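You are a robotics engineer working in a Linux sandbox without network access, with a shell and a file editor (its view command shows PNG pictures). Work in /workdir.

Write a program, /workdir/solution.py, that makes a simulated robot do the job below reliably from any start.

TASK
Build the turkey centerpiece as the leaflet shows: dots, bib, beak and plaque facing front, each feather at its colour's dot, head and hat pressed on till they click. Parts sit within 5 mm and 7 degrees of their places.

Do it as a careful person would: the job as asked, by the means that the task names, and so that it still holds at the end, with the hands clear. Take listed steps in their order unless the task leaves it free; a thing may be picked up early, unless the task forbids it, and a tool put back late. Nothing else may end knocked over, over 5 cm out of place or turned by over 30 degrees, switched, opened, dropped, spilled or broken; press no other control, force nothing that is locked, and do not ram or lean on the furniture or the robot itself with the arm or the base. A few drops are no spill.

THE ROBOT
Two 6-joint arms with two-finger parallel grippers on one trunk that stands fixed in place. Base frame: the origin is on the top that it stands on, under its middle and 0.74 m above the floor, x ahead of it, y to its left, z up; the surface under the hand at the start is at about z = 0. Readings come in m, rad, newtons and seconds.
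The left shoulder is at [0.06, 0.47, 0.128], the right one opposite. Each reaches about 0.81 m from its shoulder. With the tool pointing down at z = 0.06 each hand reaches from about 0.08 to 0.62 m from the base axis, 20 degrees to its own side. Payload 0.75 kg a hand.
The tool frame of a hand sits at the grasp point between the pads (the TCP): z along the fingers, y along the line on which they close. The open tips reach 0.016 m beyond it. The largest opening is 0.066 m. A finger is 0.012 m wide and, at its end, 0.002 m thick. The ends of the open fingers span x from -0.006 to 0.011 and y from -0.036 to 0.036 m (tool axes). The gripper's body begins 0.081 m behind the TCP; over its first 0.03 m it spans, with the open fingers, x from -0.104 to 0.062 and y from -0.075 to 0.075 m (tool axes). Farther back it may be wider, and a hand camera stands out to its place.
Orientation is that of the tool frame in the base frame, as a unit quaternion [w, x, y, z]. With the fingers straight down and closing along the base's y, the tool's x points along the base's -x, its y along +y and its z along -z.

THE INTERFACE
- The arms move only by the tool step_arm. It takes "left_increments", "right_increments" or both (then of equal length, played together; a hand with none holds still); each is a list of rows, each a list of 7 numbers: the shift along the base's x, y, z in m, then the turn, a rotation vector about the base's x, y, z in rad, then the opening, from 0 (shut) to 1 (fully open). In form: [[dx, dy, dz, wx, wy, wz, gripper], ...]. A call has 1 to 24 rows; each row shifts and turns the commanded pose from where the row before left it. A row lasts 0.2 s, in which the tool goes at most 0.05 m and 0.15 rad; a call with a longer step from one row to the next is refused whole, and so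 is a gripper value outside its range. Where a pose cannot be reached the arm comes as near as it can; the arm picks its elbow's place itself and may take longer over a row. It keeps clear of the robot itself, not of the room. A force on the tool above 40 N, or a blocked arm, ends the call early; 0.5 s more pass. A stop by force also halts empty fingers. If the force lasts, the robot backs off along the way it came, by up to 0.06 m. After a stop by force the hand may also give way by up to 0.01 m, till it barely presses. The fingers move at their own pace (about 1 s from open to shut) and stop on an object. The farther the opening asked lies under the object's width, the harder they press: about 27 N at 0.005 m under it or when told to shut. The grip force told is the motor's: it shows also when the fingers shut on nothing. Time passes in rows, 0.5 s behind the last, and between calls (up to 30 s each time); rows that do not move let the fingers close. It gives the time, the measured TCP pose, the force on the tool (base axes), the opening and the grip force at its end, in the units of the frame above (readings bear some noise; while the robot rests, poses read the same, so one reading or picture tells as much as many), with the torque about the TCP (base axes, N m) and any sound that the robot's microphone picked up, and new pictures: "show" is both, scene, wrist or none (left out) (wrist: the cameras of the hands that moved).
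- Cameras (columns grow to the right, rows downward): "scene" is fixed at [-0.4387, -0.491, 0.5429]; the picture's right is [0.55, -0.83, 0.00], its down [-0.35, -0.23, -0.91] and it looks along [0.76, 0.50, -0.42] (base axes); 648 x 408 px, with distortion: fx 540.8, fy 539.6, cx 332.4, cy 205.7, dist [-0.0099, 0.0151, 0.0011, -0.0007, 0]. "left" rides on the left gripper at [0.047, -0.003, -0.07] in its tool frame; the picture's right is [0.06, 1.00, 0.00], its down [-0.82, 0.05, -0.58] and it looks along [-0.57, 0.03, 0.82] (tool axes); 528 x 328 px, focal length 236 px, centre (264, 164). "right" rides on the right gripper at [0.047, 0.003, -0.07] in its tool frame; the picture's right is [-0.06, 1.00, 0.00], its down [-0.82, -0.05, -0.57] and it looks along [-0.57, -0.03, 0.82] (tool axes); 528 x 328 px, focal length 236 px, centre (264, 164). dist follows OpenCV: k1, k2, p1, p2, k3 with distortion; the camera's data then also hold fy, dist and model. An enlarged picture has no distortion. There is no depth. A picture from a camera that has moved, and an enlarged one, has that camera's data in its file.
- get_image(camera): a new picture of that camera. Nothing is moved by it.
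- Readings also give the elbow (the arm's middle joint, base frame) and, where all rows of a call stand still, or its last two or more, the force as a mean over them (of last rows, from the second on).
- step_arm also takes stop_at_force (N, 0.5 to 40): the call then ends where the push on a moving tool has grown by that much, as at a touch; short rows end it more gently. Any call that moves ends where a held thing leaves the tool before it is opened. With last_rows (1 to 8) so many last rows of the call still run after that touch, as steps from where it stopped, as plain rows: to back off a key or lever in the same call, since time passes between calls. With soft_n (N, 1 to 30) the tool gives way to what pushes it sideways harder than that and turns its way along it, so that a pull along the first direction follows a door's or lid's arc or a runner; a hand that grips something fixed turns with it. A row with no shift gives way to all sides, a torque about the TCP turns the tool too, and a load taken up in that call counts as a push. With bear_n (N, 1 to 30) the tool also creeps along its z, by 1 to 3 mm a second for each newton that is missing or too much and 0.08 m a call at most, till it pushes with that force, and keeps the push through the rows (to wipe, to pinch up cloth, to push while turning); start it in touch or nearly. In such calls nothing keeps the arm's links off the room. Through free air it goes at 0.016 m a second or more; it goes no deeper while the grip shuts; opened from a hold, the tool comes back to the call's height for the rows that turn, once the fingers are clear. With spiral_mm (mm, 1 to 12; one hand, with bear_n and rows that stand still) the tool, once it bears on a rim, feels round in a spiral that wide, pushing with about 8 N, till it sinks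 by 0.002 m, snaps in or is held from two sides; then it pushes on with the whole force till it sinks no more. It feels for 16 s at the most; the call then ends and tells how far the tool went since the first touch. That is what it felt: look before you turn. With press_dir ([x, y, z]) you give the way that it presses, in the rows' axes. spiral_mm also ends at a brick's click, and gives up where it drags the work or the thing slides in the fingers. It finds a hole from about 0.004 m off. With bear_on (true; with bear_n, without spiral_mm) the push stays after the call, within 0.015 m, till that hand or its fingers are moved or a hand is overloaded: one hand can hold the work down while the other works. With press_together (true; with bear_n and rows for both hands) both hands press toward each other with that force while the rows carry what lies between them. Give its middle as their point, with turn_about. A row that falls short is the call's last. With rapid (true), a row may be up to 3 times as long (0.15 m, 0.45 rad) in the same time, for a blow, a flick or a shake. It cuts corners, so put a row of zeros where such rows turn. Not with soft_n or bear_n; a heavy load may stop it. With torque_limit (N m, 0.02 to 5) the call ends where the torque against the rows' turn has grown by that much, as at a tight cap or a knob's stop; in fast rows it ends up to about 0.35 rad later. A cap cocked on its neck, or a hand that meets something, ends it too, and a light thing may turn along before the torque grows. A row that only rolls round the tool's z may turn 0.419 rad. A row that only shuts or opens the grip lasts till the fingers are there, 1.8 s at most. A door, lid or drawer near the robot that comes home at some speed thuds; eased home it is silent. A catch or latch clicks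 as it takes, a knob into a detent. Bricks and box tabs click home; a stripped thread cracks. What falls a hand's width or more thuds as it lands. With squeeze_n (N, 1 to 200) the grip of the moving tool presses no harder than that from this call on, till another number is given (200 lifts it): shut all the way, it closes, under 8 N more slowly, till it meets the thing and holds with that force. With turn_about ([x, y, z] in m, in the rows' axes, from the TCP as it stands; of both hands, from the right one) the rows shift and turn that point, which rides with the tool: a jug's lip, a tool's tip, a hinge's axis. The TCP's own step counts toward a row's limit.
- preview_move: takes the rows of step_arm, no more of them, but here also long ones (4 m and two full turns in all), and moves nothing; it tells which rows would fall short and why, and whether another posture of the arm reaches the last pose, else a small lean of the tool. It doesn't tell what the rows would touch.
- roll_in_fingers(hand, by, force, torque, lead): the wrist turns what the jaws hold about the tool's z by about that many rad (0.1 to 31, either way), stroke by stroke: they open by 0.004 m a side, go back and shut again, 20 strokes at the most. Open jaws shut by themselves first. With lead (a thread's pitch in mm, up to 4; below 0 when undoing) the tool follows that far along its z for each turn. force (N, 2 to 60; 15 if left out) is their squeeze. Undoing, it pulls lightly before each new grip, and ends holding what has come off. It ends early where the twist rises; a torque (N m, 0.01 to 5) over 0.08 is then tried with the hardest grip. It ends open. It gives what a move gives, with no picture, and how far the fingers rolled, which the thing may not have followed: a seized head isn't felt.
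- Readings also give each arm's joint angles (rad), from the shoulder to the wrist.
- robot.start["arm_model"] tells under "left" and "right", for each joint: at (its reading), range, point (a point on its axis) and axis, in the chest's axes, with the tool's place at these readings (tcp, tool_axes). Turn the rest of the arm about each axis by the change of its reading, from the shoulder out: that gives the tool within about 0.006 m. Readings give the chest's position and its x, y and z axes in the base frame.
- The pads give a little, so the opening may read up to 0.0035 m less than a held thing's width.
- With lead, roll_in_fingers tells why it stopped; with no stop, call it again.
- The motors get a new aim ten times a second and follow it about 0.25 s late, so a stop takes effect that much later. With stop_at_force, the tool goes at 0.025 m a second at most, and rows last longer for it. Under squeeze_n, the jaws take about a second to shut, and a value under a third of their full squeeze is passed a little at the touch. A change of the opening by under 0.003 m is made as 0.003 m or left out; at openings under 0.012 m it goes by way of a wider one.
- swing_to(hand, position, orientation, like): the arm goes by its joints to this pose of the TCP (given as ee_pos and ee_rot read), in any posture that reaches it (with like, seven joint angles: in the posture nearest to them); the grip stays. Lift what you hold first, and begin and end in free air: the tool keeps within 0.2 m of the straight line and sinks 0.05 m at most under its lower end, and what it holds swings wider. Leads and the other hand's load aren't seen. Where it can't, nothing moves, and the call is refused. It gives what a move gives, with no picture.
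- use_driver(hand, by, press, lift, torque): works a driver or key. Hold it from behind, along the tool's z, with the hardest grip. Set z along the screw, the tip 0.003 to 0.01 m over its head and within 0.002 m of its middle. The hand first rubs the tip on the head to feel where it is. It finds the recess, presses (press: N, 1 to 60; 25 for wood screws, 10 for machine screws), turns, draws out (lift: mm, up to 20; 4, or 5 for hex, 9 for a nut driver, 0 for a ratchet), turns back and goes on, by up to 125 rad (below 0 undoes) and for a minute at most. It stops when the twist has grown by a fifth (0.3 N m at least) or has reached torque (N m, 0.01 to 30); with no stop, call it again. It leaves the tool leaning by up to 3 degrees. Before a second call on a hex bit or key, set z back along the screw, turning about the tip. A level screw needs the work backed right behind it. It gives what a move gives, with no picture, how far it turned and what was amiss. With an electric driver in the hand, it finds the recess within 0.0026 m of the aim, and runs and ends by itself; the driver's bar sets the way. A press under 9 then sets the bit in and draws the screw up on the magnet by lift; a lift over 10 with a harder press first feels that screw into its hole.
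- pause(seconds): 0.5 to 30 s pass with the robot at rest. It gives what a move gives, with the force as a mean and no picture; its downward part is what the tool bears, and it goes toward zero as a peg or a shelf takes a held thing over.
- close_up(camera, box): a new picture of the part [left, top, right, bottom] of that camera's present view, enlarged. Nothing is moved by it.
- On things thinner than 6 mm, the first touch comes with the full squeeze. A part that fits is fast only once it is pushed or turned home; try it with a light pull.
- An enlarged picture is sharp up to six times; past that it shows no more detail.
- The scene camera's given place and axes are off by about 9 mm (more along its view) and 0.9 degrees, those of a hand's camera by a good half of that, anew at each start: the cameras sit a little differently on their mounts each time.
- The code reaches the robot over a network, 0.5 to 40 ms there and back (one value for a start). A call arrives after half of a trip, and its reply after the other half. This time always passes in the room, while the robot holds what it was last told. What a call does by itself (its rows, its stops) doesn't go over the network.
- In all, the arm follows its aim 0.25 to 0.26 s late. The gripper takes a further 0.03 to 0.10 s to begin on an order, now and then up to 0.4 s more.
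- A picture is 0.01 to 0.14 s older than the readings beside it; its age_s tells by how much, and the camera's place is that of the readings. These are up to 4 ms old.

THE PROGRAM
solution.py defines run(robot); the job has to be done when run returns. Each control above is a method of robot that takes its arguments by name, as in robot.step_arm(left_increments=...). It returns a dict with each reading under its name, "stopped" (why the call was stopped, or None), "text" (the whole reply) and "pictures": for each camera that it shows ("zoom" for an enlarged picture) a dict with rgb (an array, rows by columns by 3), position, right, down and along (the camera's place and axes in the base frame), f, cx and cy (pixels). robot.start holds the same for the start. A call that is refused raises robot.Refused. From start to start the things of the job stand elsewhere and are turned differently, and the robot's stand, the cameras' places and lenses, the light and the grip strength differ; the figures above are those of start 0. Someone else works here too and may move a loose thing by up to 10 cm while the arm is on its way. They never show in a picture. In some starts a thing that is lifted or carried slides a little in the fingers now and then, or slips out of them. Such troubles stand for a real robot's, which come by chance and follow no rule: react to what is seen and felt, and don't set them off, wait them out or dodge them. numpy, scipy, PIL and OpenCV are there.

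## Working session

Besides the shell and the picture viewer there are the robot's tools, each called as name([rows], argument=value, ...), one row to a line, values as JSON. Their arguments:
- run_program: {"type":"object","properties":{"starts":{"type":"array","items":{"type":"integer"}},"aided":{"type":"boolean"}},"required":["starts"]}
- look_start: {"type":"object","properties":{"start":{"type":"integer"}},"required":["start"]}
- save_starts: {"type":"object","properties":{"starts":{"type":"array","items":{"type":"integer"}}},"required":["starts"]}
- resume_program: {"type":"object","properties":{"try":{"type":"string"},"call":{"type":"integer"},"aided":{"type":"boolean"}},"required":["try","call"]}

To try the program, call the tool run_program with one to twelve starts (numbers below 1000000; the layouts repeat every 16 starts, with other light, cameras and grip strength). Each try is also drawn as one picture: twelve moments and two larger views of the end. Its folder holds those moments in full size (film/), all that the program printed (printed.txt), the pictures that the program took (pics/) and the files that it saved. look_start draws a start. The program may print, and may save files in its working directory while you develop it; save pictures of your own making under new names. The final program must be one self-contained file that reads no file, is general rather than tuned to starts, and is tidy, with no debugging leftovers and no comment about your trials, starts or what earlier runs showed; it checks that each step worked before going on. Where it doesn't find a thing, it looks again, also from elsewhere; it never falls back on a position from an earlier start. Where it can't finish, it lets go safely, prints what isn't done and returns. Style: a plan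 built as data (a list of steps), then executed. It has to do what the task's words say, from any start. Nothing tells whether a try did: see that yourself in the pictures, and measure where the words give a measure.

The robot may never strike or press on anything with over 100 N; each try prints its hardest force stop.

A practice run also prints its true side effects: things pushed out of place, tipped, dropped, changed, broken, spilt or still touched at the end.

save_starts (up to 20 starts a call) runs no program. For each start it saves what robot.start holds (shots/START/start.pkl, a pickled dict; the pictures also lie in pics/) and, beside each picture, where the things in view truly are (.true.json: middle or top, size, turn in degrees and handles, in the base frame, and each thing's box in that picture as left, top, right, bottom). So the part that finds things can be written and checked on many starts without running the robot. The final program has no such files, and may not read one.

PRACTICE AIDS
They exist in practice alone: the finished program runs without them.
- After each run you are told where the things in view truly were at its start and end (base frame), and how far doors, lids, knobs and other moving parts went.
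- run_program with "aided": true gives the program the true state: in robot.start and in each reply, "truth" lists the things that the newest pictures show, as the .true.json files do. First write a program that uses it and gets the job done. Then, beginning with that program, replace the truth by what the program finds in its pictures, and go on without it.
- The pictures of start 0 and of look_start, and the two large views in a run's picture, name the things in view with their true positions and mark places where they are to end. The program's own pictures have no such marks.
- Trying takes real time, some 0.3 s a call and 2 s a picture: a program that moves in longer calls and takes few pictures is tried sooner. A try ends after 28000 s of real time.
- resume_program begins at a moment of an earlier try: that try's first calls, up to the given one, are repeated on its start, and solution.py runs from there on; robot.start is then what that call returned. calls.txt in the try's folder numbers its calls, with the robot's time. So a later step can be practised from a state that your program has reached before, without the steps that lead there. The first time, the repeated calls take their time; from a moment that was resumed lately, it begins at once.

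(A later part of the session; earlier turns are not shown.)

```bash
cd /workdir && cat src/64_search.py src/70_grips.py src/72_handling.py
```

```text
# ---------------------------------------------------------------- finding things

TURNS_TO_TRY = {"plinth": 2, "fan": 2, "plaque": 2, "body": 72, "head": 72}


def upright(place, angle):
    """Covariance of the pose of a thing that stands on the table."""
    return spread([place, place, 1 * MM], [0.4 * DEG, 0.4 * DEG, angle])


def paint_map(room, view, thing):
    """For every other pixel: 1 where it looks like the thing, -1 where not, 0 where something known is in the way."""
    tones, coarse = tone(view.colours(pixel_grid(view, 2), 0.8)), pixel_grid(view, 6)
    like = np.max([likeness(tones, solid.paint) for solid in thing.shape.solids if solid.paint != "any"], axis=0)
    like = like / (like + likeness(tones, "table") + 0.2)
    gaps = np.ones((2 * int(30 * thing.shape.radius) + 1,) * 2, np.uint8)
    like = cv2.morphologyEx(like, cv2.MORPH_CLOSE, gaps)
    if thing.kind == "leaflet":
        printed = cv2.morphologyEx(tones[..., 0], cv2.MORPH_BLACKHAT, np.ones((7, 7), np.uint8)) / 0.15
        like *= cv2.morphologyEx(np.clip(printed - 0.5, 0, 1), cv2.MORPH_CLOSE, gaps)
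    depth = trace(view, coarse.reshape(-1, 2), room.standing([thing]) + view.arms)[0].reshape(coarse.shape[:2])
    hidden = cv2.dilate(cv2.resize(np.isfinite(depth).astype(np.uint8), like.shape[::-1]), np.ones((5, 5), np.uint8))
    return np.where(hidden, 0, 2.5 * like - 1)


def covered(view, chart, points):
    """The paint map's values at each row of points, weighted by the area of the picture that each stands for."""
    pixels, depth = view.project(points)
    x, y = np.moveaxis(pixels - pixels.mean(1, keepdims=True), -1, 0)
    area = np.sqrt(np.maximum(x.var(1) * y.var(1) - (x * y).mean(1) ** 2, 0))
    share = np.maximum(depth, 0.1) ** -3
    share *= np.minimum(area, 8000)[:, None] / 100 / share.mean(1, keepdims=True)
    return share * cv2.remap(chart, (pixels / 2 - 0.5).astype(np.float32), None, cv2.INTER_LINEAR)


def spot(room, views, thing, allowed):
    """The pose on the table at which the thing covers most of its own colours in the views, or None.
    allowed tells which of an array of places come into question. A leaflet is taken to face the robot."""
    shape, maps = thing.shape, [paint_map(room, view, thing) for view in views]

    def scores(trials):
        places = (trials[:, :1] + 1j * trials[:, 1:2]) + np.exp(1j * trials[:, 2:]) * (shape.probes[:, :2] @ [1, 1j])
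        points = np.stack(np.broadcast_arrays(places.real, places.imag, shape.probes[:, 2]), -1)
        values = np.hstack([covered(view, chart, points) for view, chart in zip(views, maps)])
        readable = (thing.kind != "leaflet") | (np.sin(trials[:, 2] - np.arctan2(trials[:, 1], trials[:, 0])) < -0.3)
        return np.where(allowed(trials[:, :2]) & readable, values.sum(1) / (abs(values).sum(1) + 10) ** 0.3, -1)

    seeds = np.vstack([view.table_points(pixel_grid(view, 2)[chart > 0.2], shape.centre[2])
                       for view, chart in zip(views, maps)])
    seeds = seeds[allowed(seeds[:, :2])]
    if len(seeds) < 10:
        return None
    for width, count in ((1, 4000), (0.6, 2000), (0.3, 1000), (0.12, 700), (0.05, 500)):
        scatter = np.array([shape.radius / 3, shape.radius / 3, 3 * width]) * width
        trials = seeds[room.random.integers(len(seeds), size=count)] + room.random.normal(size=(count, 3)) * scatter
        merits = scores(trials)
        seeds = trials[np.argsort(-merits)[:count // 40]]
    return shift(*seeds[0, :2]) @ turn(EZ, seeds[0, 2]) if merits.max() > 2 else None


def survey(room):
    """Whole pictures from above that between them show all of the table; other ones at each call."""
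    places = box(range(40, 720, 40), range(-620, 640, 40), (20,))
    wanted, views = np.ones(len(places)), []
    for arm in room.free_arms:
        room.park(arm.partner)
        side = np.sign(arm.shoulder[1, 3])
        postures = [joints for target in box((200, 450), (100 * side, 420 * side), (0,))
                    for joints in room.viewpoints(arm, target, (0.43,), (65, 80))]
        postures = room.clear_postures(arm, room.random.permutation(postures), arm.partner.parts())
        postures = list(itertools.islice(postures, 80))
        shown = np.array([in_sight(view, places, view.arms) / (1 + (cdist(places, [view.camera[:3, 3]])[:, 0] / 0.55) ** 6)
                          for view in (room.bare_view(arm, joints) for joints in postures)])
        for _ in range(4):
            best = (shown @ wanted / (1 + 0.3 * travel(arm.joints, postures))).argmax()
            room.peer(arm, postures[best])
            views.append(room.look(arm))
            wanted *= 1 - 0.7 * shown[best]
    return views


def go_and_see(room, thing, pose, tried, elevations=(45, 58, 72), frontal=False):
    """Takes a free hand to where its camera shows a thing at this pose well, and returns that arm.
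    It shuns the directions in tried, and adds the new one."""
    middle, marks, reach = carry(pose, thing.shape.centre), carry(pose, thing.shape.probes), 0.2 + thing.shape.radius
    flat = thing.kind in ("fan", "plaque", "holder", "feather")
    others, ranked, best = room.standing(room.load_of(thing)), [], (-np.inf,)
    for arm in room.free_arms:
        for joints in room.viewpoints(arm, middle, (reach, reach + 0.06, reach + 0.12), elevations):
            away = (arm.tool_at(joints) @ arm.mount)[:3, 3] - middle
            facing = -unit(away) @ pose[:3, 1]
            merit = (2 * facing if frontal else flat * abs(facing)) - 2 * np.linalg.norm(away) + room.whim()
            merit -= 0.3 * travel(arm.joints, joints) + sum(np.exp(4 * (unit(away) @ way - 1)) for way in tried)
            ranked.append((merit, arm, joints, unit(away)))
    obstacles = {arm: Obstacles(others + [(thing.shape, pose)] + arm.partner.parts(arm.partner.rest)) for arm in room.arms}
    for merit, arm, joints, way in sorted(ranked, key=lambda entry: -entry[0]):
        if merit > best[0] and arm.is_clear(joints, obstacles[arm], room.floor):
            view = room.bare_view(arm, joints)
            merit -= 2 * np.mean(~in_sight(view, marks, others + view.arms[:3]))
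            best = max(best, (merit, arm, joints, way), key=lambda entry: entry[0])
    if len(best) == 1:
        raise Setback(f"no hand can get a view of the {thing.name}")
    _, arm, joints, way = best
    tried.append(way)
    room.park(arm.partner)
    room.peer(arm, joints)
    return arm


def recognise(room, view, thing, guess):
    """The best fit of a standing thing to a whole view, anywhere near the guess; None if nothing there is like it."""
    rough = spot(room, [view], thing, lambda places: cdist(places, [guess[:2, 3]])[:, 0] < 0.13)
    if rough is None:
        return None
    doubt = upright(2 * MM + thing.shape.radius / 12, 8 * DEG) + shaky(view, rough, 1 * MM, room.camera_doubt)
    fits = [fit(view, thing.shape, rough @ turn(EZ, angle * DEG), doubt, room.scenery([thing]))
            for angle in ((0, -15, 15, 90) if thing.kind in ("plinth", "holder", "leaflet") else (0,))]
    return max(fits, key=lambda found: found.support)


def identify(room, thing, guess):
    """Has a close look at where a thing seems to be. Tells whether it is there, and if so puts it down as known."""
    turns, readable = TURNS_TO_TRY.get(thing.kind, 1), thing.kind == "leaflet"
    tried, unsure = [], 0
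    while len(tried) < 2 + min(unsure, 3):
        arm = go_and_see(room, thing, guess, tried, frontal=readable)
        found = recognise(room, room.look(arm), thing, guess)
        if found is None:
            return False
        view = room.look(arm, carry(found.pose, thing.shape.points), 20)
        found, sure = room.sight(view, thing, upright(2 * MM, 2 * DEG) + shaky(view, guess, 0, 0.3 * DEG), found.pose), True
        if len(room.load_of(thing)) > 1:
            found.pose = min(found.pose, found.pose @ turn(EZ, np.pi), key=lambda pose: apart(pose, thing.last_seen)[1])
        elif turns > 1:
            pose, sure = face_front(view, thing.shape, found.pose, room.scenery([thing]), turns)
            found = room.sight(view, thing, upright(2 * MM, (10 if turns > 2 else 2) * DEG), pose)
        if sure and found.support > (0.85 if readable else 0.6):
            thing.put(level(found.pose))
            return True
        if found.support > 0.45:
            guess, unsure = level(found.pose), unsure + 1
    return False


def find(room, thing, views):
    """Finds a thing near where it last was, or else in the views of the whole table, which it renews if need be."""
    if thing.last_seen is not None and identify(room, thing, level(thing.last_seen)):
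        return
    for _ in range(3):
        views[:] = views or survey(room)
        refuted = [(9, 9)]
        for _ in range(3):
            guess = spot(room, views, thing, lambda places: on_table(places) & (cdist(places, refuted).min(1) > 0.08))
            if guess is None:
                break
            if identify(room, thing, guess):
                return
            refuted.append(guess[:2, 3])
        views.clear()
    raise Setback(f"the {thing.name} is nowhere to be seen")


def find_feathers(room, feathers):
    """Finds which slot of the holder each of the feathers stands in, and how it leans."""
    holder, tried = room.things["holder"], []
    blade = box((-7, 0, 7), (0,), range(50, 105, 9))
    while feathers:
        if len(tried) == 4:
            holder.forget()
            raise Setback(f"the {feathers[0].name} is not in the holder")
        arm = go_and_see(room, holder, holder.pose, tried, (50, 60))
        view = room.look(arm, carry(holder.pose, box((-120, 120), (-65, 65), (0, 125))))
        options = []
        for pose in (holder.pose, holder.pose @ turn(EZ, np.pi)):
            slots = [pose @ shift(x, y, 6 * MM) for x, y in HOLDER_SLOTS]
            tones = tone(view.colours(view.project(np.array([carry(slot, blade) for slot in slots]))[0]))
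            match = np.array([likeness(tones, feather.shape.solids[0].paint).mean(1) for feather in feathers])
            places = linear_sum_assignment(-match)[1]
            options.append((match[range(len(feathers)), places].sum(), [slots[place] for place in places]))
        for feather, slot in zip(feathers, max(options, key=lambda option: option[0])[1]):
            feather.put(slot, holder)
        for feather in feathers:
            found = room.sight(view, feather, spread([2 * MM, 2 * MM, 1 * MM], 4 * DEG))
            feather.put(found.pose, holder) if found.support > 0.55 else feather.forget()
        feathers = [feather for feather in feathers if not feather.known]


def find_missing(room):
    """Finds all that isn't known, the big things first."""
    views = []
    for thing in room.things.values():
        if thing.local is None and thing.kind != "feather":
            find(room, thing, views)
        if thing.kind == "holder":
            find_feathers(room, [other for other in room.things.values() if other.kind == "feather" and not other.known])


def calibrate(room):
    """Learns how each arm's readings err, from looks at its own fingers and at the plinth."""
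    plinth, sightings = room.things["plinth"], []
    for arm in room.arms:
        room.rise(arm)
    for arm in room.arms:
        room.park(arm.partner)
        postures = room.viewpoints(arm, np.array([0.3, 0.15 * np.sign(arm.shoulder[1, 3]), 0]), (0.42,), (75,))
        room.go(arm, min(room.clear_postures(arm, postures, arm.partner.parts()), key=lambda q: travel(q, arm.joints)))
        room.look(arm)
        sightings += sight_fingers(room, arm)
    adjust(room, sightings)
    find(room, plinth, [])
    for arm in sorted(room.arms, key=lambda arm: -travel(arm.joints, arm.rest)):
        room.park(arm.partner)
        sight_plinth(room, arm, sightings)
    if np.percentile(abs(adjust(room, sightings)), 90) > 3:
        plinth.forget()
        raise Setback("the looks at the plinth do not agree")
    room.camera_doubt = 0.4 * DEG


# ---------------------------------------------------------------- where to hold a part

ALL_ROUND = range(0, 360, 15)
FACES = (90, 270)
HEAD_FLATS = (15, 165, 195, 345)  # the head has twelve sides, and rolls in a grip on its corners
FINGER_ROOM = 8 * MM


@dataclass
class Grip:
    """The tool's pose in a part's frame, the part's width there, and how much this hold is to be shunned."""
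    pose: np.ndarray
    width: float
    fault: float

    @property
    def gape(self):
        return min(self.width + 2 * FINGER_ROOM, WIDE_OPEN)


def pinches(point, width, azimuths, lean, overlap, fault=0.0):
    """Grips that close level on a point, the fingers leaning by up to so many degrees
    and their tips reaching overlap beyond it. Lengths are in millimetres."""
    grips = []
    for azimuth, angle in itertools.product(azimuths, range(-lean, lean + 1, 10)):
        across = bearing(azimuth * DEG, 0)
        along = carry(turn(across, angle * DEG), -EZ)
        pose = pointing(along, across, np.array(point) * MM) @ shift(-3 * MM, 0, (overlap - 16) * MM)
        grips.append(Grip(pose, width * MM, fault + (angle / 90) ** 2))
    return grips


GRIPS = {
    "plinth": pinches((0, 29.2, 28), 33.5, FACES, 20, 4) + pinches((0, -35, 28), 37, FACES, 20, 4, 0.3),
    "fan": pinches((0, 0, 62), 18.6, FACES, 40, 12),
    "feather": pinches((0, 0, 88), 7.1, FACES, 50, 12),
    "body": pinches((0, 0, 79), 19.2, ALL_ROUND, 50, 4),
    "head": pinches((0, 0, 16), 37, HEAD_FLATS, 50, 8),
    "hat": pinches((0, 0, 15), 25.3, ALL_ROUND, 50, 6),
    "plaque": [grip for x in (-45, -30, 0, 30, 45) for grip in pinches((x, 0, 27), 12, FACES, 50, 6, abs(x) / 150)],
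}


def stand_off(tool):
    """Where the tool waits before it goes in, and after it has let go."""
    return shift(z=15 * MM) @ tool @ shift(z=-47 * MM)


def way_in(tool):
    return [stand_off(tool), tool @ shift(z=-22 * MM), tool]


def lift_height(thing):
    return (45 if thing.kind == "feather" else 30) * MM


def best_of(room, thing, options):
    """The best option that the arm can reach with room to spare, or None.
    An option is (arm, grip, the tool poses that it takes, ...)."""
    obstacles, ranked, best = Obstacles(room.standing([thing])), [], (-np.inf, None)
    for option in options:
        arm, grip, tools = option[:3]
        postures = list(itertools.takewhile(lambda joints: joints is not None, (arm.joints_for(t, 0.03) for t in tools)))
        if len(postures) == len(tools):
            ranked.append((4 * min(0.25, *map(leeway, postures)) - grip.fault + room.whim(), postures, option))
    for merit, postures, option in sorted(ranked, key=lambda entry: -entry[0]):
        if merit + 1 <= best[0]:
            break
        gap = 12 * MM
        for joints in postures:
            if gap > 2.5 * MM:
                gap = min(gap, option[0].margins(joints, obstacles, option[1].gape)[0])
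        if gap > 2.5 * MM and merit + gap / (12 * MM) > best[0]:
            best = merit + gap / (12 * MM), option
    return best[1]


def ways_to_carry(room, thing, start, goals, depth):
    """Options for taking a thing at one pose and setting it down at any of the goals, so deep."""
    for arm, grip in itertools.product(room.arms, GRIPS[thing.kind]):
        taking = [start @ shift(z=lift_height(thing)) @ grip.pose, *way_in(start @ grip.pose)]
        if all(arm.joints_for(tool, 0.03) is not None for tool in taking):
            for goal in goals:
                above = goal @ shift(z=depth + 20 * MM) @ grip.pose
                yield arm, grip, [above, *way_in(goal @ grip.pose), *taking], goal


# ---------------------------------------------------------------- taking, moving and letting go

def recheck(room, arm, thing, doubt):
    """Corrects a standing thing's pose by a look from where the arm is."""
    tilt = (4 if thing.kind == "feather" else 0.4) * DEG
    view = room.look(arm, carry(thing.pose, thing.shape.points), 20)
    found = room.sight(view, thing, spread([doubt, doubt, 1 * MM], [tilt, tilt, 3 * DEG]))
    if found.support < 0.55:
        base = thing.base
        thing.forget()
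        if base and base.kind == "holder":
            base.forget()
        raise Setback(f"the {thing.name} is not where it was")
    thing.put(found.pose, thing.base)


def approach(room, arm, thing, tool, opening):
    """Brings the fingers to just short of a tool pose, given in the thing's frame, looking on the way."""
    room.park(arm.partner)
    arm.open_to(opening)
    room.go(arm, arm.reach(stand_off(thing.pose @ tool)))
    recheck(room, arm, thing, 4 * MM)
    arm.glide(way_in(thing.pose @ tool)[1])
    recheck(room, arm, thing, 1.5 * MM)


def take(room, arm, thing, grip):
    approach(room, arm, thing, grip.pose, grip.gape)
    arm.settle(thing.pose @ grip.pose)
    arm.open_to(0)
    arm.held, arm.hold, base = thing, grip, thing.base
    if base is None or base.kind == "holder":
        thing.home = thing.pose, base
    thing.put(arm.pose @ inverse(grip.pose), arm)
    if not arm.grips:
        let_go(arm, base)
        raise Setback(f"the fingers did not close on the {thing.name}")


def lift(arm):
    """Draws the held part straight out of whatever it stands in."""
    arm.glide(shift(*arm.held.pose[:3, 2] * lift_height(arm.held)) @ arm.pose)


def draw_back(arm):
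    for tool in way_in(arm.pose)[1::-1]:
        arm.glide(tool)


def let_go(arm, base=None):
    """Opens the fingers, leaves what they held to its new base, and draws back."""
    thing, arm.held = arm.held, None
    thing.put(thing.pose, base)
    arm.open_to(arm.hold.gape)
    draw_back(arm)


def set_down(room, arm, pose, base=None):
    """Stands the held part at a pose, and lets go."""
    thing = arm.held
    tool = pose @ inverse(thing.local)
    room.go(arm, arm.reach(shift(z=40 * MM) @ tool))
    arm.settle(shift(z=(24 if base else 8) * MM) @ tool)
    arm.glide(shift(z=-2 * MM) @ tool, 2.5 * MM, touching=True, push=1)
    let_go(arm, base)
    thing.put(pose, base)


def free_places(room, thing):
    """Poses on the table, at random, that leave room all round the thing."""
    obstacles, skin = Obstacles(room.standing([thing])), thing.shape.skin
    for x, y, yaw in room.random.uniform((0.15, -0.35, -np.pi), (0.48, 0.3, np.pi), (400, 3)):
        place = shift(x, y) @ turn(EZ, yaw)
        if (obstacles.gap(carry(shift(z=30 * MM) @ place, skin)) > 29 * MM
                and obstacles.gap(carry(place, skin[skin[:, 2] > 15 * MM])) > 15 * MM):
            yield place


def put_back(room, arm):
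    """Stands the held part where it came from, or else at a free place."""
    thing = arm.held
    for place, base in itertools.chain([thing.home], zip(free_places(room, thing), itertools.repeat(None))):
        if best_of(room, thing, [(arm, arm.hold, way_in(place @ inverse(thing.local)))]):
            return set_down(room, arm, place, base)
    raise Setback(f"there is no place to put the {thing.name} down")


def stopover(room, thing, goals, depth):
    """A way to carry a part to a free place on the table from which a hand can take it on to one of the goals."""
    for place in free_places(room, thing):
        if best_of(room, thing, ways_to_carry(room, thing, place, goals, depth)):
            option = best_of(room, thing, ways_to_carry(room, thing, thing.pose, [place], 0))
            if option:
                return option
    raise Setback(f"no hand can carry the {thing.name} to its place")


def pick_up(room, thing, goals, depth):
    """Takes a part by a hold that lets it be set at one of the goals. Returns the arm and that goal."""
    if thing.base in room.arms:
        arm = thing.base
        return arm, max(goals, key=lambda goal: leeway(joint_angles(inverse(arm.base) @ goal @ inverse(thing.local))))
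    for _ in range(3):
        direct = best_of(room, thing, ways_to_carry(room, thing, thing.pose, goals, depth))
        if direct is None and thing.kind == "feather":
            break
        arm, grip, _, goal = direct or stopover(room, thing, goals, depth)
        take(room, arm, thing, grip)
        lift(arm)
        if direct:
            return arm, goal
        set_down(room, arm, goal)
    raise Setback(f"no hand can carry the {thing.name} to its place")
```

```bash
cd /workdir && cat src/74_aligning.py src/62_calibration.py; echo ------; cat dev/hooks.py dev/full.py dev/fake.py dev/fakeall.sh
```

```text
# ---------------------------------------------------------------- lining a held part up with its place

def watch_posts(room, arm, base, hover, tools):
    """Two postures from which the other arm sees the held part at hover and its base from different sides,
    the clearer view last. They leave room for the working arm at the given tool poses."""
    watcher, thing, spot = arm.partner, arm.held, hover[:3, 3]
    working = [arm.parts(arm.reach(tool)) + [(thing.shape, tool @ thing.local)] for tool in tools]
    hiders = arm.parts(arm.reach(hover @ inverse(thing.local))) + room.standing([thing, base])
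    marks = carry(hover, thing.shape.skin), carry(base.pose, base.shape.skin)
    marks = np.vstack([room.random.choice(points[cdist(points, [spot])[:, 0] < 70 * MM], 60) for points in marks])
    postures = room.viewpoints(watcher, spot, (0.22, 0.29), (22, 34, 46, 58))
    rated = []
    for joints in room.clear_postures(watcher, postures, itertools.chain(*working), 0.1):
        view = room.bare_view(watcher, joints)
        away = view.camera[:3, 3] - spot
        shown = in_sight(view, marks, hiders + view.arms[:1]).reshape(2, -1).mean(1).prod()
        slant = 1 - abs(unit(away)[2] - 0.55) - 0.4 * (unit(away) @ hover[:3, 0]) ** 4
        ease = 1 + 0.3 * min(leeway(joints), 0.3) - 0.1 * travel(watcher.joints, joints) + room.whim()
        rated.append((joints, unit(away), shown ** 1.4 * slant * ease / np.sqrt(np.linalg.norm(away))))
    if not rated:
        raise Setback(f"the {watcher.side} arm finds no place to watch from")
    postures, ways, merits = map(np.array, zip(*rated))
    pairs = np.outer(merits, merits) * (0.1 + np.sqrt(np.maximum(1 - (ways @ ways.T) ** 2, 0)))
    chosen = sorted(np.unravel_index(pairs.argmax(), pairs.shape), key=lambda index: merits[index])
    return postures[chosen]


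class Gauge:
    """Narrows down a part's pose, at first known to within cov, by pictures that show it along with its base."""

    def __init__(self, room, part, base, cov):
        self.room, self.part, self.base, self.cov, self.looks = room, part, base, cov, 0

    @property
    def doubt(self):
        """The standard deviation of the part's place, in the level direction that is least well known."""
        return np.sqrt(np.linalg.eigvalsh(self.cov[:2, :2]).max()) if self.looks else np.inf

    def look(self, arm):
        """Takes one picture into account, and counts it if it shows both."""
        room, part, base = self.room, self.part, self.base
        near = carry(base.pose, base.shape.skin)
        near = near[cdist(near, [part.pose[:3, 3]])[:, 0] < part.shape.radius + 45 * MM]
        view = room.look(arm, np.r_[carry(part.pose, part.shape.points), near])
        doubt = shaky(view, base.pose, 1.5 * MM, 0.4 * DEG) + spread(1 * MM, 0.5 * DEG)
        anchor = room.sight(view, base, doubt)
        if anchor.support < 0.4:
            anchor = Fit(base.pose, 2 * doubt, doubt)
        seen_base, to_part = anchor.pose @ inverse(base.pose), lever(part.pose[:3, 3] - base.pose[:3, 3])
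        depth = np.r_[part.pose[:3, 3] - view.camera[:3, 3], 0, 0, 0] * 0.012
        noise = to_part @ anchor.cov @ to_part.T + np.outer(depth, depth) + spread(0.25 * MM, 0.3 * DEG)
        found = room.sight(view, part, 1.5 * (self.cov + noise) + spread(0.8 * MM, 0.6 * DEG), seen_base @ part.pose)
        if found.support < 0.7:
            wide = self.cov + spread(4 * MM, 5 * DEG)
            farther = room.sight(view, part, wide + noise, seen_base @ part.pose)
            if farther.support > max(found.support + 0.12, 0.65):
                found, self.cov = farther, wide
        if found.support > 0.45:
            gain = self.cov @ np.linalg.inv(self.cov + noise + found.noise)
            part.put(nudge(part.pose, gain @ offset(part.pose, inverse(seen_base) @ found.pose)), part.base)
            self.cov = self.cov - gain @ self.cov
            self.looks += anchor.support > 0 and found.support > 0.6


# ---------------------------------------------------------------- learning how the readings err

def sighting(view, found, place, angle):
    """A fitted pose in its camera's frame, and the weights for a miss from it."""
    axes = np.kron(np.eye(2), view.camera[:3, :3].T)
    cov = axes @ found.cov @ axes.T + spread(place, angle)
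    return inverse(view.camera) @ found.pose, np.linalg.cholesky(np.linalg.inv(cov)).T


def shaky(view, pose, place, angle):
    """Covariance of a thing's pose as seen by a camera whose own pose is only known so well."""
    arm = lever(pose[:3, 3] - view.camera[:3, 3])
    return arm @ spread(place, angle) @ arm.T


def adjust(room, sightings):
    """Sets both arms' flaws and the plinth's pose so as to explain the sightings best.
    A sighting is (arm, posture, pose seen, weights): of the plinth, or without a posture of the fingers."""
    plinth = room.things["plinth"]
    guess = plinth.pose if plinth.known else np.eye(4)

    def misses(values):
        for arm, flaws in zip(room.arms, values[:-3].reshape(2, -1)):
            arm.set_flaws(flaws * FLAW_SIZES)
        pose = shift(*(guess[:2, 3] + values[-3:-1] * 0.01)) @ turn(EZ, heading(guess) + values[-1] * 0.03)
        if plinth.known:
            plinth.put(pose)
        rows = [values[:-3], values[-3:] * 0.01]
        for arm, joints, seen, weights in sightings:
            expected = inverse(arm.mount) if joints is None else inverse(arm.tool_at(joints) @ arm.mount) @ pose
            rows.append(weights @ offset(seen, expected))
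        return np.concatenate(rows)

    first = np.r_[np.concatenate([arm.flaws / FLAW_SIZES for arm in room.arms]), 0, 0, 0]
    return misses(least_squares(misses, first, loss="soft_l1", f_scale=2.5, ftol=1e-3, diff_step=None).x)


def sight_fingers(room, arm):
    """Sightings of the arm's own fingertips, half shut and wide open."""
    sightings = []
    for opening in (WIDE_OPEN, 26 * MM):
        arm.open_to(opening)
        shape = hand_shape(round(arm.opening, 4))
        view = room.look(arm, carry(arm.pose, shape.solids[0].points[:4] * [[[1, 1, 1]], [[1, -1, 1]]]).reshape(-1, 3), 45)
        found = fit(view, shape, arm.pose, shaky(view, arm.pose, 5 * MM, 0.5 * DEG), rounds=5)
        if found.support > 0.7:
            sightings.append((arm, None, *sighting(view, found, 0.4 * MM, 0.3 * DEG)))
    arm.open_to(WIDE_OPEN)
    return sightings


def varied(postures, first, count):
    """So many of the postures, as unlike as can be, in an order that makes the way short."""
    postures, chosen = np.array(postures), [first]
    for _ in range(count):
        chosen.append(postures[cdist(postures, chosen).min(1).argmax()])
    for k in range(1, count):
        chosen[k:] = sorted(chosen[k:], key=lambda joints: travel(chosen[k - 1], joints))
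    return chosen[1:]


def sight_plinth(room, arm, sightings):
    """Adds sightings of the plinth from many postures of one arm, learning from each."""
    plinth, missed = room.things["plinth"], 0
    postures = room.viewpoints(arm, plinth.middle, (0.4, 0.47), (48, 62, 76))
    postures = room.clear_postures(arm, postures, arm.partner.parts())
    for count, joints in enumerate(varied(list(postures), arm.joints, 8)):
        room.go(arm, joints)
        rough = count - missed < 3
        view = room.look(arm, carry(plinth.pose, plinth.shape.points), 40 if rough else 12)
        found = room.sight(view, plinth, shaky(view, plinth.pose, 6 * MM, (3 if rough else 1.2) * DEG))
        if found.support > 0.7:
            sightings.append((arm, arm.joints, *sighting(view, found, 0.5 * MM, 0.1 * DEG)))
            adjust(room, sightings)
        else:
            missed += 1
        if missed > 2:
            plinth.forget()
            raise Setback("the plinth is no longer where it was seen")
------


# ======== dev hooks
import pickle, time
np.set_printoptions(precision=2, suppress=True, linewidth=220)
DEV = dict(views=[], calls=0, truth={}, log=[], t0=time.time())
NAMES = {'turkey plinth':'plinth','tail fan':'fan','turkey body':'body','turkey head':'head','pilgrim hat':'hat','thanks plaque':'plaque','feather holder':'holder','turkey leaflet':'leaflet'}
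LOG = open('dev.txt', 'w')
def say(*a):
    print('[%d]' % DEV['calls'], *a, file=LOG, flush=True)
def note_truth(r):
    for t in r.get('truth', []) or []:
        DEV['truth'][NAMES.get(t['name'], t['name'])] = t
class Spy:
    def __init__(s, robot):
        s.r = robot; s.start = DEV["start"] = robot.start; s.Refused = robot.Refused; note_truth(robot.start)
    def __getattr__(s, n):
        f = getattr(s.r, n)
        def call(**a):
            r = f(**a); DEV['calls'] += 1; DEV['last'] = r; note_truth(r)
            if 'left_ft_force' in r: DEV['felt'] = r
            DEV['log'].append((n, a, {k: v for k, v in r.items() if k not in ('pictures', 'text')}))
            return r
        return call
def true_pose(name):
    t = DEV['truth'][name]
    P = shift(*t['centre'][:2], t['foot_top_z'][0]) @ turn(EZ, t['yaw'] * DEG)
    return P @ shift(y=5 * MM) if name == 'head' else P
_look = Room.look
def look(self, arm, *a, **k):
    v = _look(self, arm, *a, **k)
    v.rec = dict(call=DEV['calls'], side=arm.side, camera=v.camera, gains=arm.gains, f=v.focal, cx=v.picture['cx'], cy=v.picture['cy'], joints=arm.joints,
                 things={n: t.pose for n, t in self.things.items() if t.known}, arms=[(b.opening, [p for _, p in b.parts()]) for b in self.arms], fits=[],
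                 truth=DEV['last'].get('truth'), why=DEV.get('why'))
    DEV['views'].append(v.rec)
    return v
Room.look = look
_sight = Room.sight
def sight(self, view, thing, cov, pose=None):
    f = _sight(self, view, thing, cov, pose); p = thing.pose if pose is None else pose
    view.rec['fits'].append((thing.name, p, cov, f.pose, f.cov, f.support, f.count)); e = offset(p, f.pose)
    if not DEV.get('quiet'): say('   sight', thing.name, view.rec['side'], 'sup %.2f n %d' % (f.support, f.count), e[:3] / MM, e[3:] / DEG)
    return f
Room.sight = sight
_follow=Arm.follow
def follow(arm,path,touching=False,push=0.):
    q0,sag=arm.joints,arm.sag;h=_follow(arm,path,touching,push)
    DEV.setdefault('moves',[]).append(dict(call=DEV['calls'],side=arm.side,q0=q0,path=path,q=arm.joints,sag=sag,touching=touching,held=arm.held and arm.held.kind));return h
Arm.follow=follow
def dump():
    pickle.dump(DEV.get('moves'),open('moves.pkl','wb'))
    pickle.dump(DEV['views'], open('views.pkl', 'wb')); pickle.dump((DEV['log'], DEV['truth']), open('log.pkl', 'wb'))
    say('cpu %.0f s, wall %.0f s' % (time.process_time(), time.time() - DEV['t0']))
run2=run
def run(robot):
    try: run2(Spy(robot))
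    except Setback as e: say('SETBACK', e); print('SETBACK', e)
    finally: dump()
# dev: logging around the real program
DEV['quiet']=1
def t2(n):
    t=DEV['truth'].get(n)
    return '%s %s y%s t%s'%(n.split()[0],[round(1000*x) for x in t['centre']],t['yaw'],t['tilt']) if t else ''
def mm(e): return np.r_[e[:3]/MM,e[3:]/DEG].round(1)
def logged(owner,name,after=None,before=None):
    f=owner[name] if isinstance(owner,dict) else getattr(owner,name)
    def g(*a,**k):
        if before: say(*before(*a,**k))
        try: r=f(*a,**k)
        except Setback as e:
            if not getattr(e,'said',0): say('!! SETBACK in',name,':',e);e.said=1
            raise
        if after: say(*after(r,*a,**k))
        return r
    owner.__setitem__(name,g) if isinstance(owner,dict) else setattr(owner,name,g)
G_=globals()
logged(G_,'carry_out',before=lambda room,step:('== %s'%step.job,'t %.0f cpu %.0f'%(DEV.get('felt',{}).get('t',0),time.process_time())))
logged(G_,'identify',lambda r,room,t,g:(' identify',t.name,g[:2,3],r,'sup %.2f'%(DEV['views'][-1]['fits'][-1][5] if DEV['views'][-1]['fits'] else -1)))
logged(G_,'take',lambda r,room,arm,t,g:(' took',t.name,arm.side,'lean %.0f op %.1f'%(np.degrees(np.arccos(-g.pose[2,2])),arm.opening/MM)))
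logged(G_,'recheck',lambda r,room,arm,t,d:('   recheck sup %.2f'%DEV['views'][-1]['fits'][-1][5],mm(offset(*DEV['views'][-1]['fits'][-1][1:4:2]))))
logged(G_,'set_down',lambda r,room,arm,p,b=None:(' set down',p[:2,3]))
logged(G_,'slide',before=lambda room,t,path:(' slide',len(path),mm(offset(t.pose,path[-1]))[[0,1,5]],'to',path[-1][:2,3]))
logged(G_,'track_plinth',lambda r,room,arm,*a:('   plinth sup %.2f'%DEV['views'][-1]['fits'][-1][5],mm(offset(*DEV['views'][-1]['fits'][-1][1:4:2]))[[0,1,5]]))
logged(G_,'examine',lambda r,room,seat,*a,**k:(' examine',seat.part,r,mm(seat.miss(room)),t2(seat.part)))
logged(G_,'bear_down',lambda r,room,arm,tool:(' bear',r,arm.side,mm(offset(tool,arm.pose))[:3]))
for n in('mount','press_head','press_hat','place_plinth','calibrate','find_missing','free_hands','inspect','clear_hands'): logged(G_,n)
for c in(Seating,PegSeating): logged(c,'insert',lambda r,s:(' insert',s.part.kind,'IN' if r else 'OUT',mm(s.seat.miss(s.room)),t2(s.part.name)))
logged(PegSeating,'base_follows',lambda r,s:('   follows',r,t2(s.base.name)))
logged(PegSeating,'line_up',lambda r,s,*a:('   lined',r,(s.miss/MM).round(1),t2(s.part.name),t2(s.base.name)))
_compare=compare
def compare(room,arm,thing,base,cov):
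    p=thing.pose;c=_compare(room,arm,thing,base,cov);R=p[:3,:3];e=offset(p,thing.pose);F=DEV['views'][-1]['fits']
    say('   cmp',arm.side[0],'sup',*['%.2f'%f[5] for f in F],*((mm(np.r_[e[:3]@R,e[3:]@R]),) if c is not None else ['FAILED']));return c
_dump=dump
def dump():
    try:
        P={'plinth':true_pose('plinth')};T=Room(type('R',(),dict(start=DEV['start']))).things;out=[];bad=0
        for s in make_plan()[2].arguments[0]:
            P[s.part]=G=P[s.base]@s.pose;t=DEV['truth'][s.part];d=(np.array(t['centre'])-carry(G,T[s.part].shape.centre))@G[:3,:3]/MM
            lean=abs(COLOURS.index(s.part.split()[0])-3)*20 if 'feather' in s.part else 0
            y=0 if s.part=='hat' else (t['yaw']-heading(G)/DEG+180/s.turns)%(360/s.turns)-180/s.turns
            ok=np.linalg.norm(d)<5 and abs(y)<7 and abs(t['tilt']-lean)<7;bad+=not ok
            out.append('%s%s %.1f/%.0f/%d'%('' if ok else '**',s.part[:3],np.linalg.norm(d),y,t['tilt']-lean))
        say('VERDICT','BAD' if bad else 'OK',*out);print('BAD' if bad else 'OK',*out)
    except KeyError as e: say('no truth',e)
    _dump()
# kinematic stand-in for the robot: catches crashes before a real try
import pickle,sys,os,json,glob,numpy as np
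sys.path.insert(0,'/workdir/dev');import kin0
class Fake:
    class Refused(Exception): pass
    def __init__(s,n):
        s.start=pickle.load(open(f'/workdir/shots/{n}/start.pkl','rb'));s.state=dict(s.start);s.g={}
        s.start['truth']=[t for f in glob.glob(f'/workdir/shots/{n}/pics/*.true.json') for t in json.load(open(f))['things']]
    def step_arm(s,**a):
        s.state["t"]=0
        for h in('left','right'):
            rows=a.get(h+'_increments')
            if rows is None: continue
            assert 0<len(rows)<=24
            R=kin0.qR(s.state[h+'_ee_rot']);p=np.array(s.state[h+'_ee_pos'])
            for r in rows:
                assert np.linalg.norm(r[:3])<=.05 and np.linalg.norm(r[3:6])<=.15 and 0<=r[6]<=1
                p=p+r[:3];R=kin0.Rv(r[3:6])@R
            s.state[h+'_ee_rot']=kin0.Rq(R);s.state[h+'_ee_pos']=list(p);s.state[h+'_opening']=.066*rows[-1][6] or max(0,s.state[h+'_opening']-.017) if rows[-1][6] or s.g.get(h) else s.state[h+'_opening'];s.g[h]=rows[-1][6]
        return dict(s.state,heard='snap' if np.random.rand()<.05 else None)
    def swing_to(s,hand,position,orientation): return dict(s.state)
    def get_image(s,camera): return dict(pictures=s.start['pictures'])
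    def close_up(s,camera,box):
        assert 0<=box[0]<box[2]<=528 and 0<=box[1]<box[3]<=328,box
        return dict(pictures=dict(zoom=s.start['pictures'][camera]))
if __name__=='__main__':
    D='/tmp/fake/'+sys.argv[1];os.makedirs(D,exist_ok=True);os.chdir(D);G={}
    exec(compile(open('/workdir/solution.py').read(),'solution.py','exec'),G)
    def fit(view,shape,pose,cov,others=(),rounds=4): return G['Fit'](pose,cov*.01,1.,100)
    G['fit']=fit;G['Room'].white_balance=lambda s,v:np.ones(3)
    def find(room,t,views): t.put(G['true_pose'](t.name) if t.name in G['DEV']['truth'] else {'holder':G['shift'](.3,.36),'leaflet':G['shift'](.6,.3)@G['turn'](G['EZ'],-1.5)}.get(t.name,G['shift'](.1,-.3)))
    G['find']=find;G['find_feathers']=lambda room,fs:[f.put(G['true_pose'](f.name) if f.name in G['DEV']['truth'] else room.things['holder'].pose@G['shift'](*G['HOLDER_SLOTS'][k],.006),room.things['holder']) for k,f in enumerate(fs)]
    G['face_front']=lambda v,s,p,o,c:(p,False)
    G['run'](Fake(int(sys.argv[1])))
#!/bin/bash
# kinematic dry runs of all layouts, summarised
cd /workdir; seq ${1:-0} ${2:-15} | xargs -P2 -I{} sh -c 'python3 dev/fake.py {} > /tmp/fake_{}.out 2>&1'
for s in $(seq ${1:-0} ${2:-15}); do echo "$s: $(grep -h 'slide' /tmp/fake/$s/dev.txt | sed 's/.*slide//' | tr '\n' ';' | cut -c1-90) leans $(grep took /tmp/fake/$s/dev.txt | awk '{for(i=1;i<=NF;i++) if($i=="lean") printf "%s%s ",substr($(i-1),1,1),$(i+1)}') $(tail -1 /tmp/fake/$s/dev.txt)"; grep -hv '^BAD\|^The turkey\|click home' /tmp/fake_$s.out | cut -c1-130 | uniq -c | head -4; done
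```

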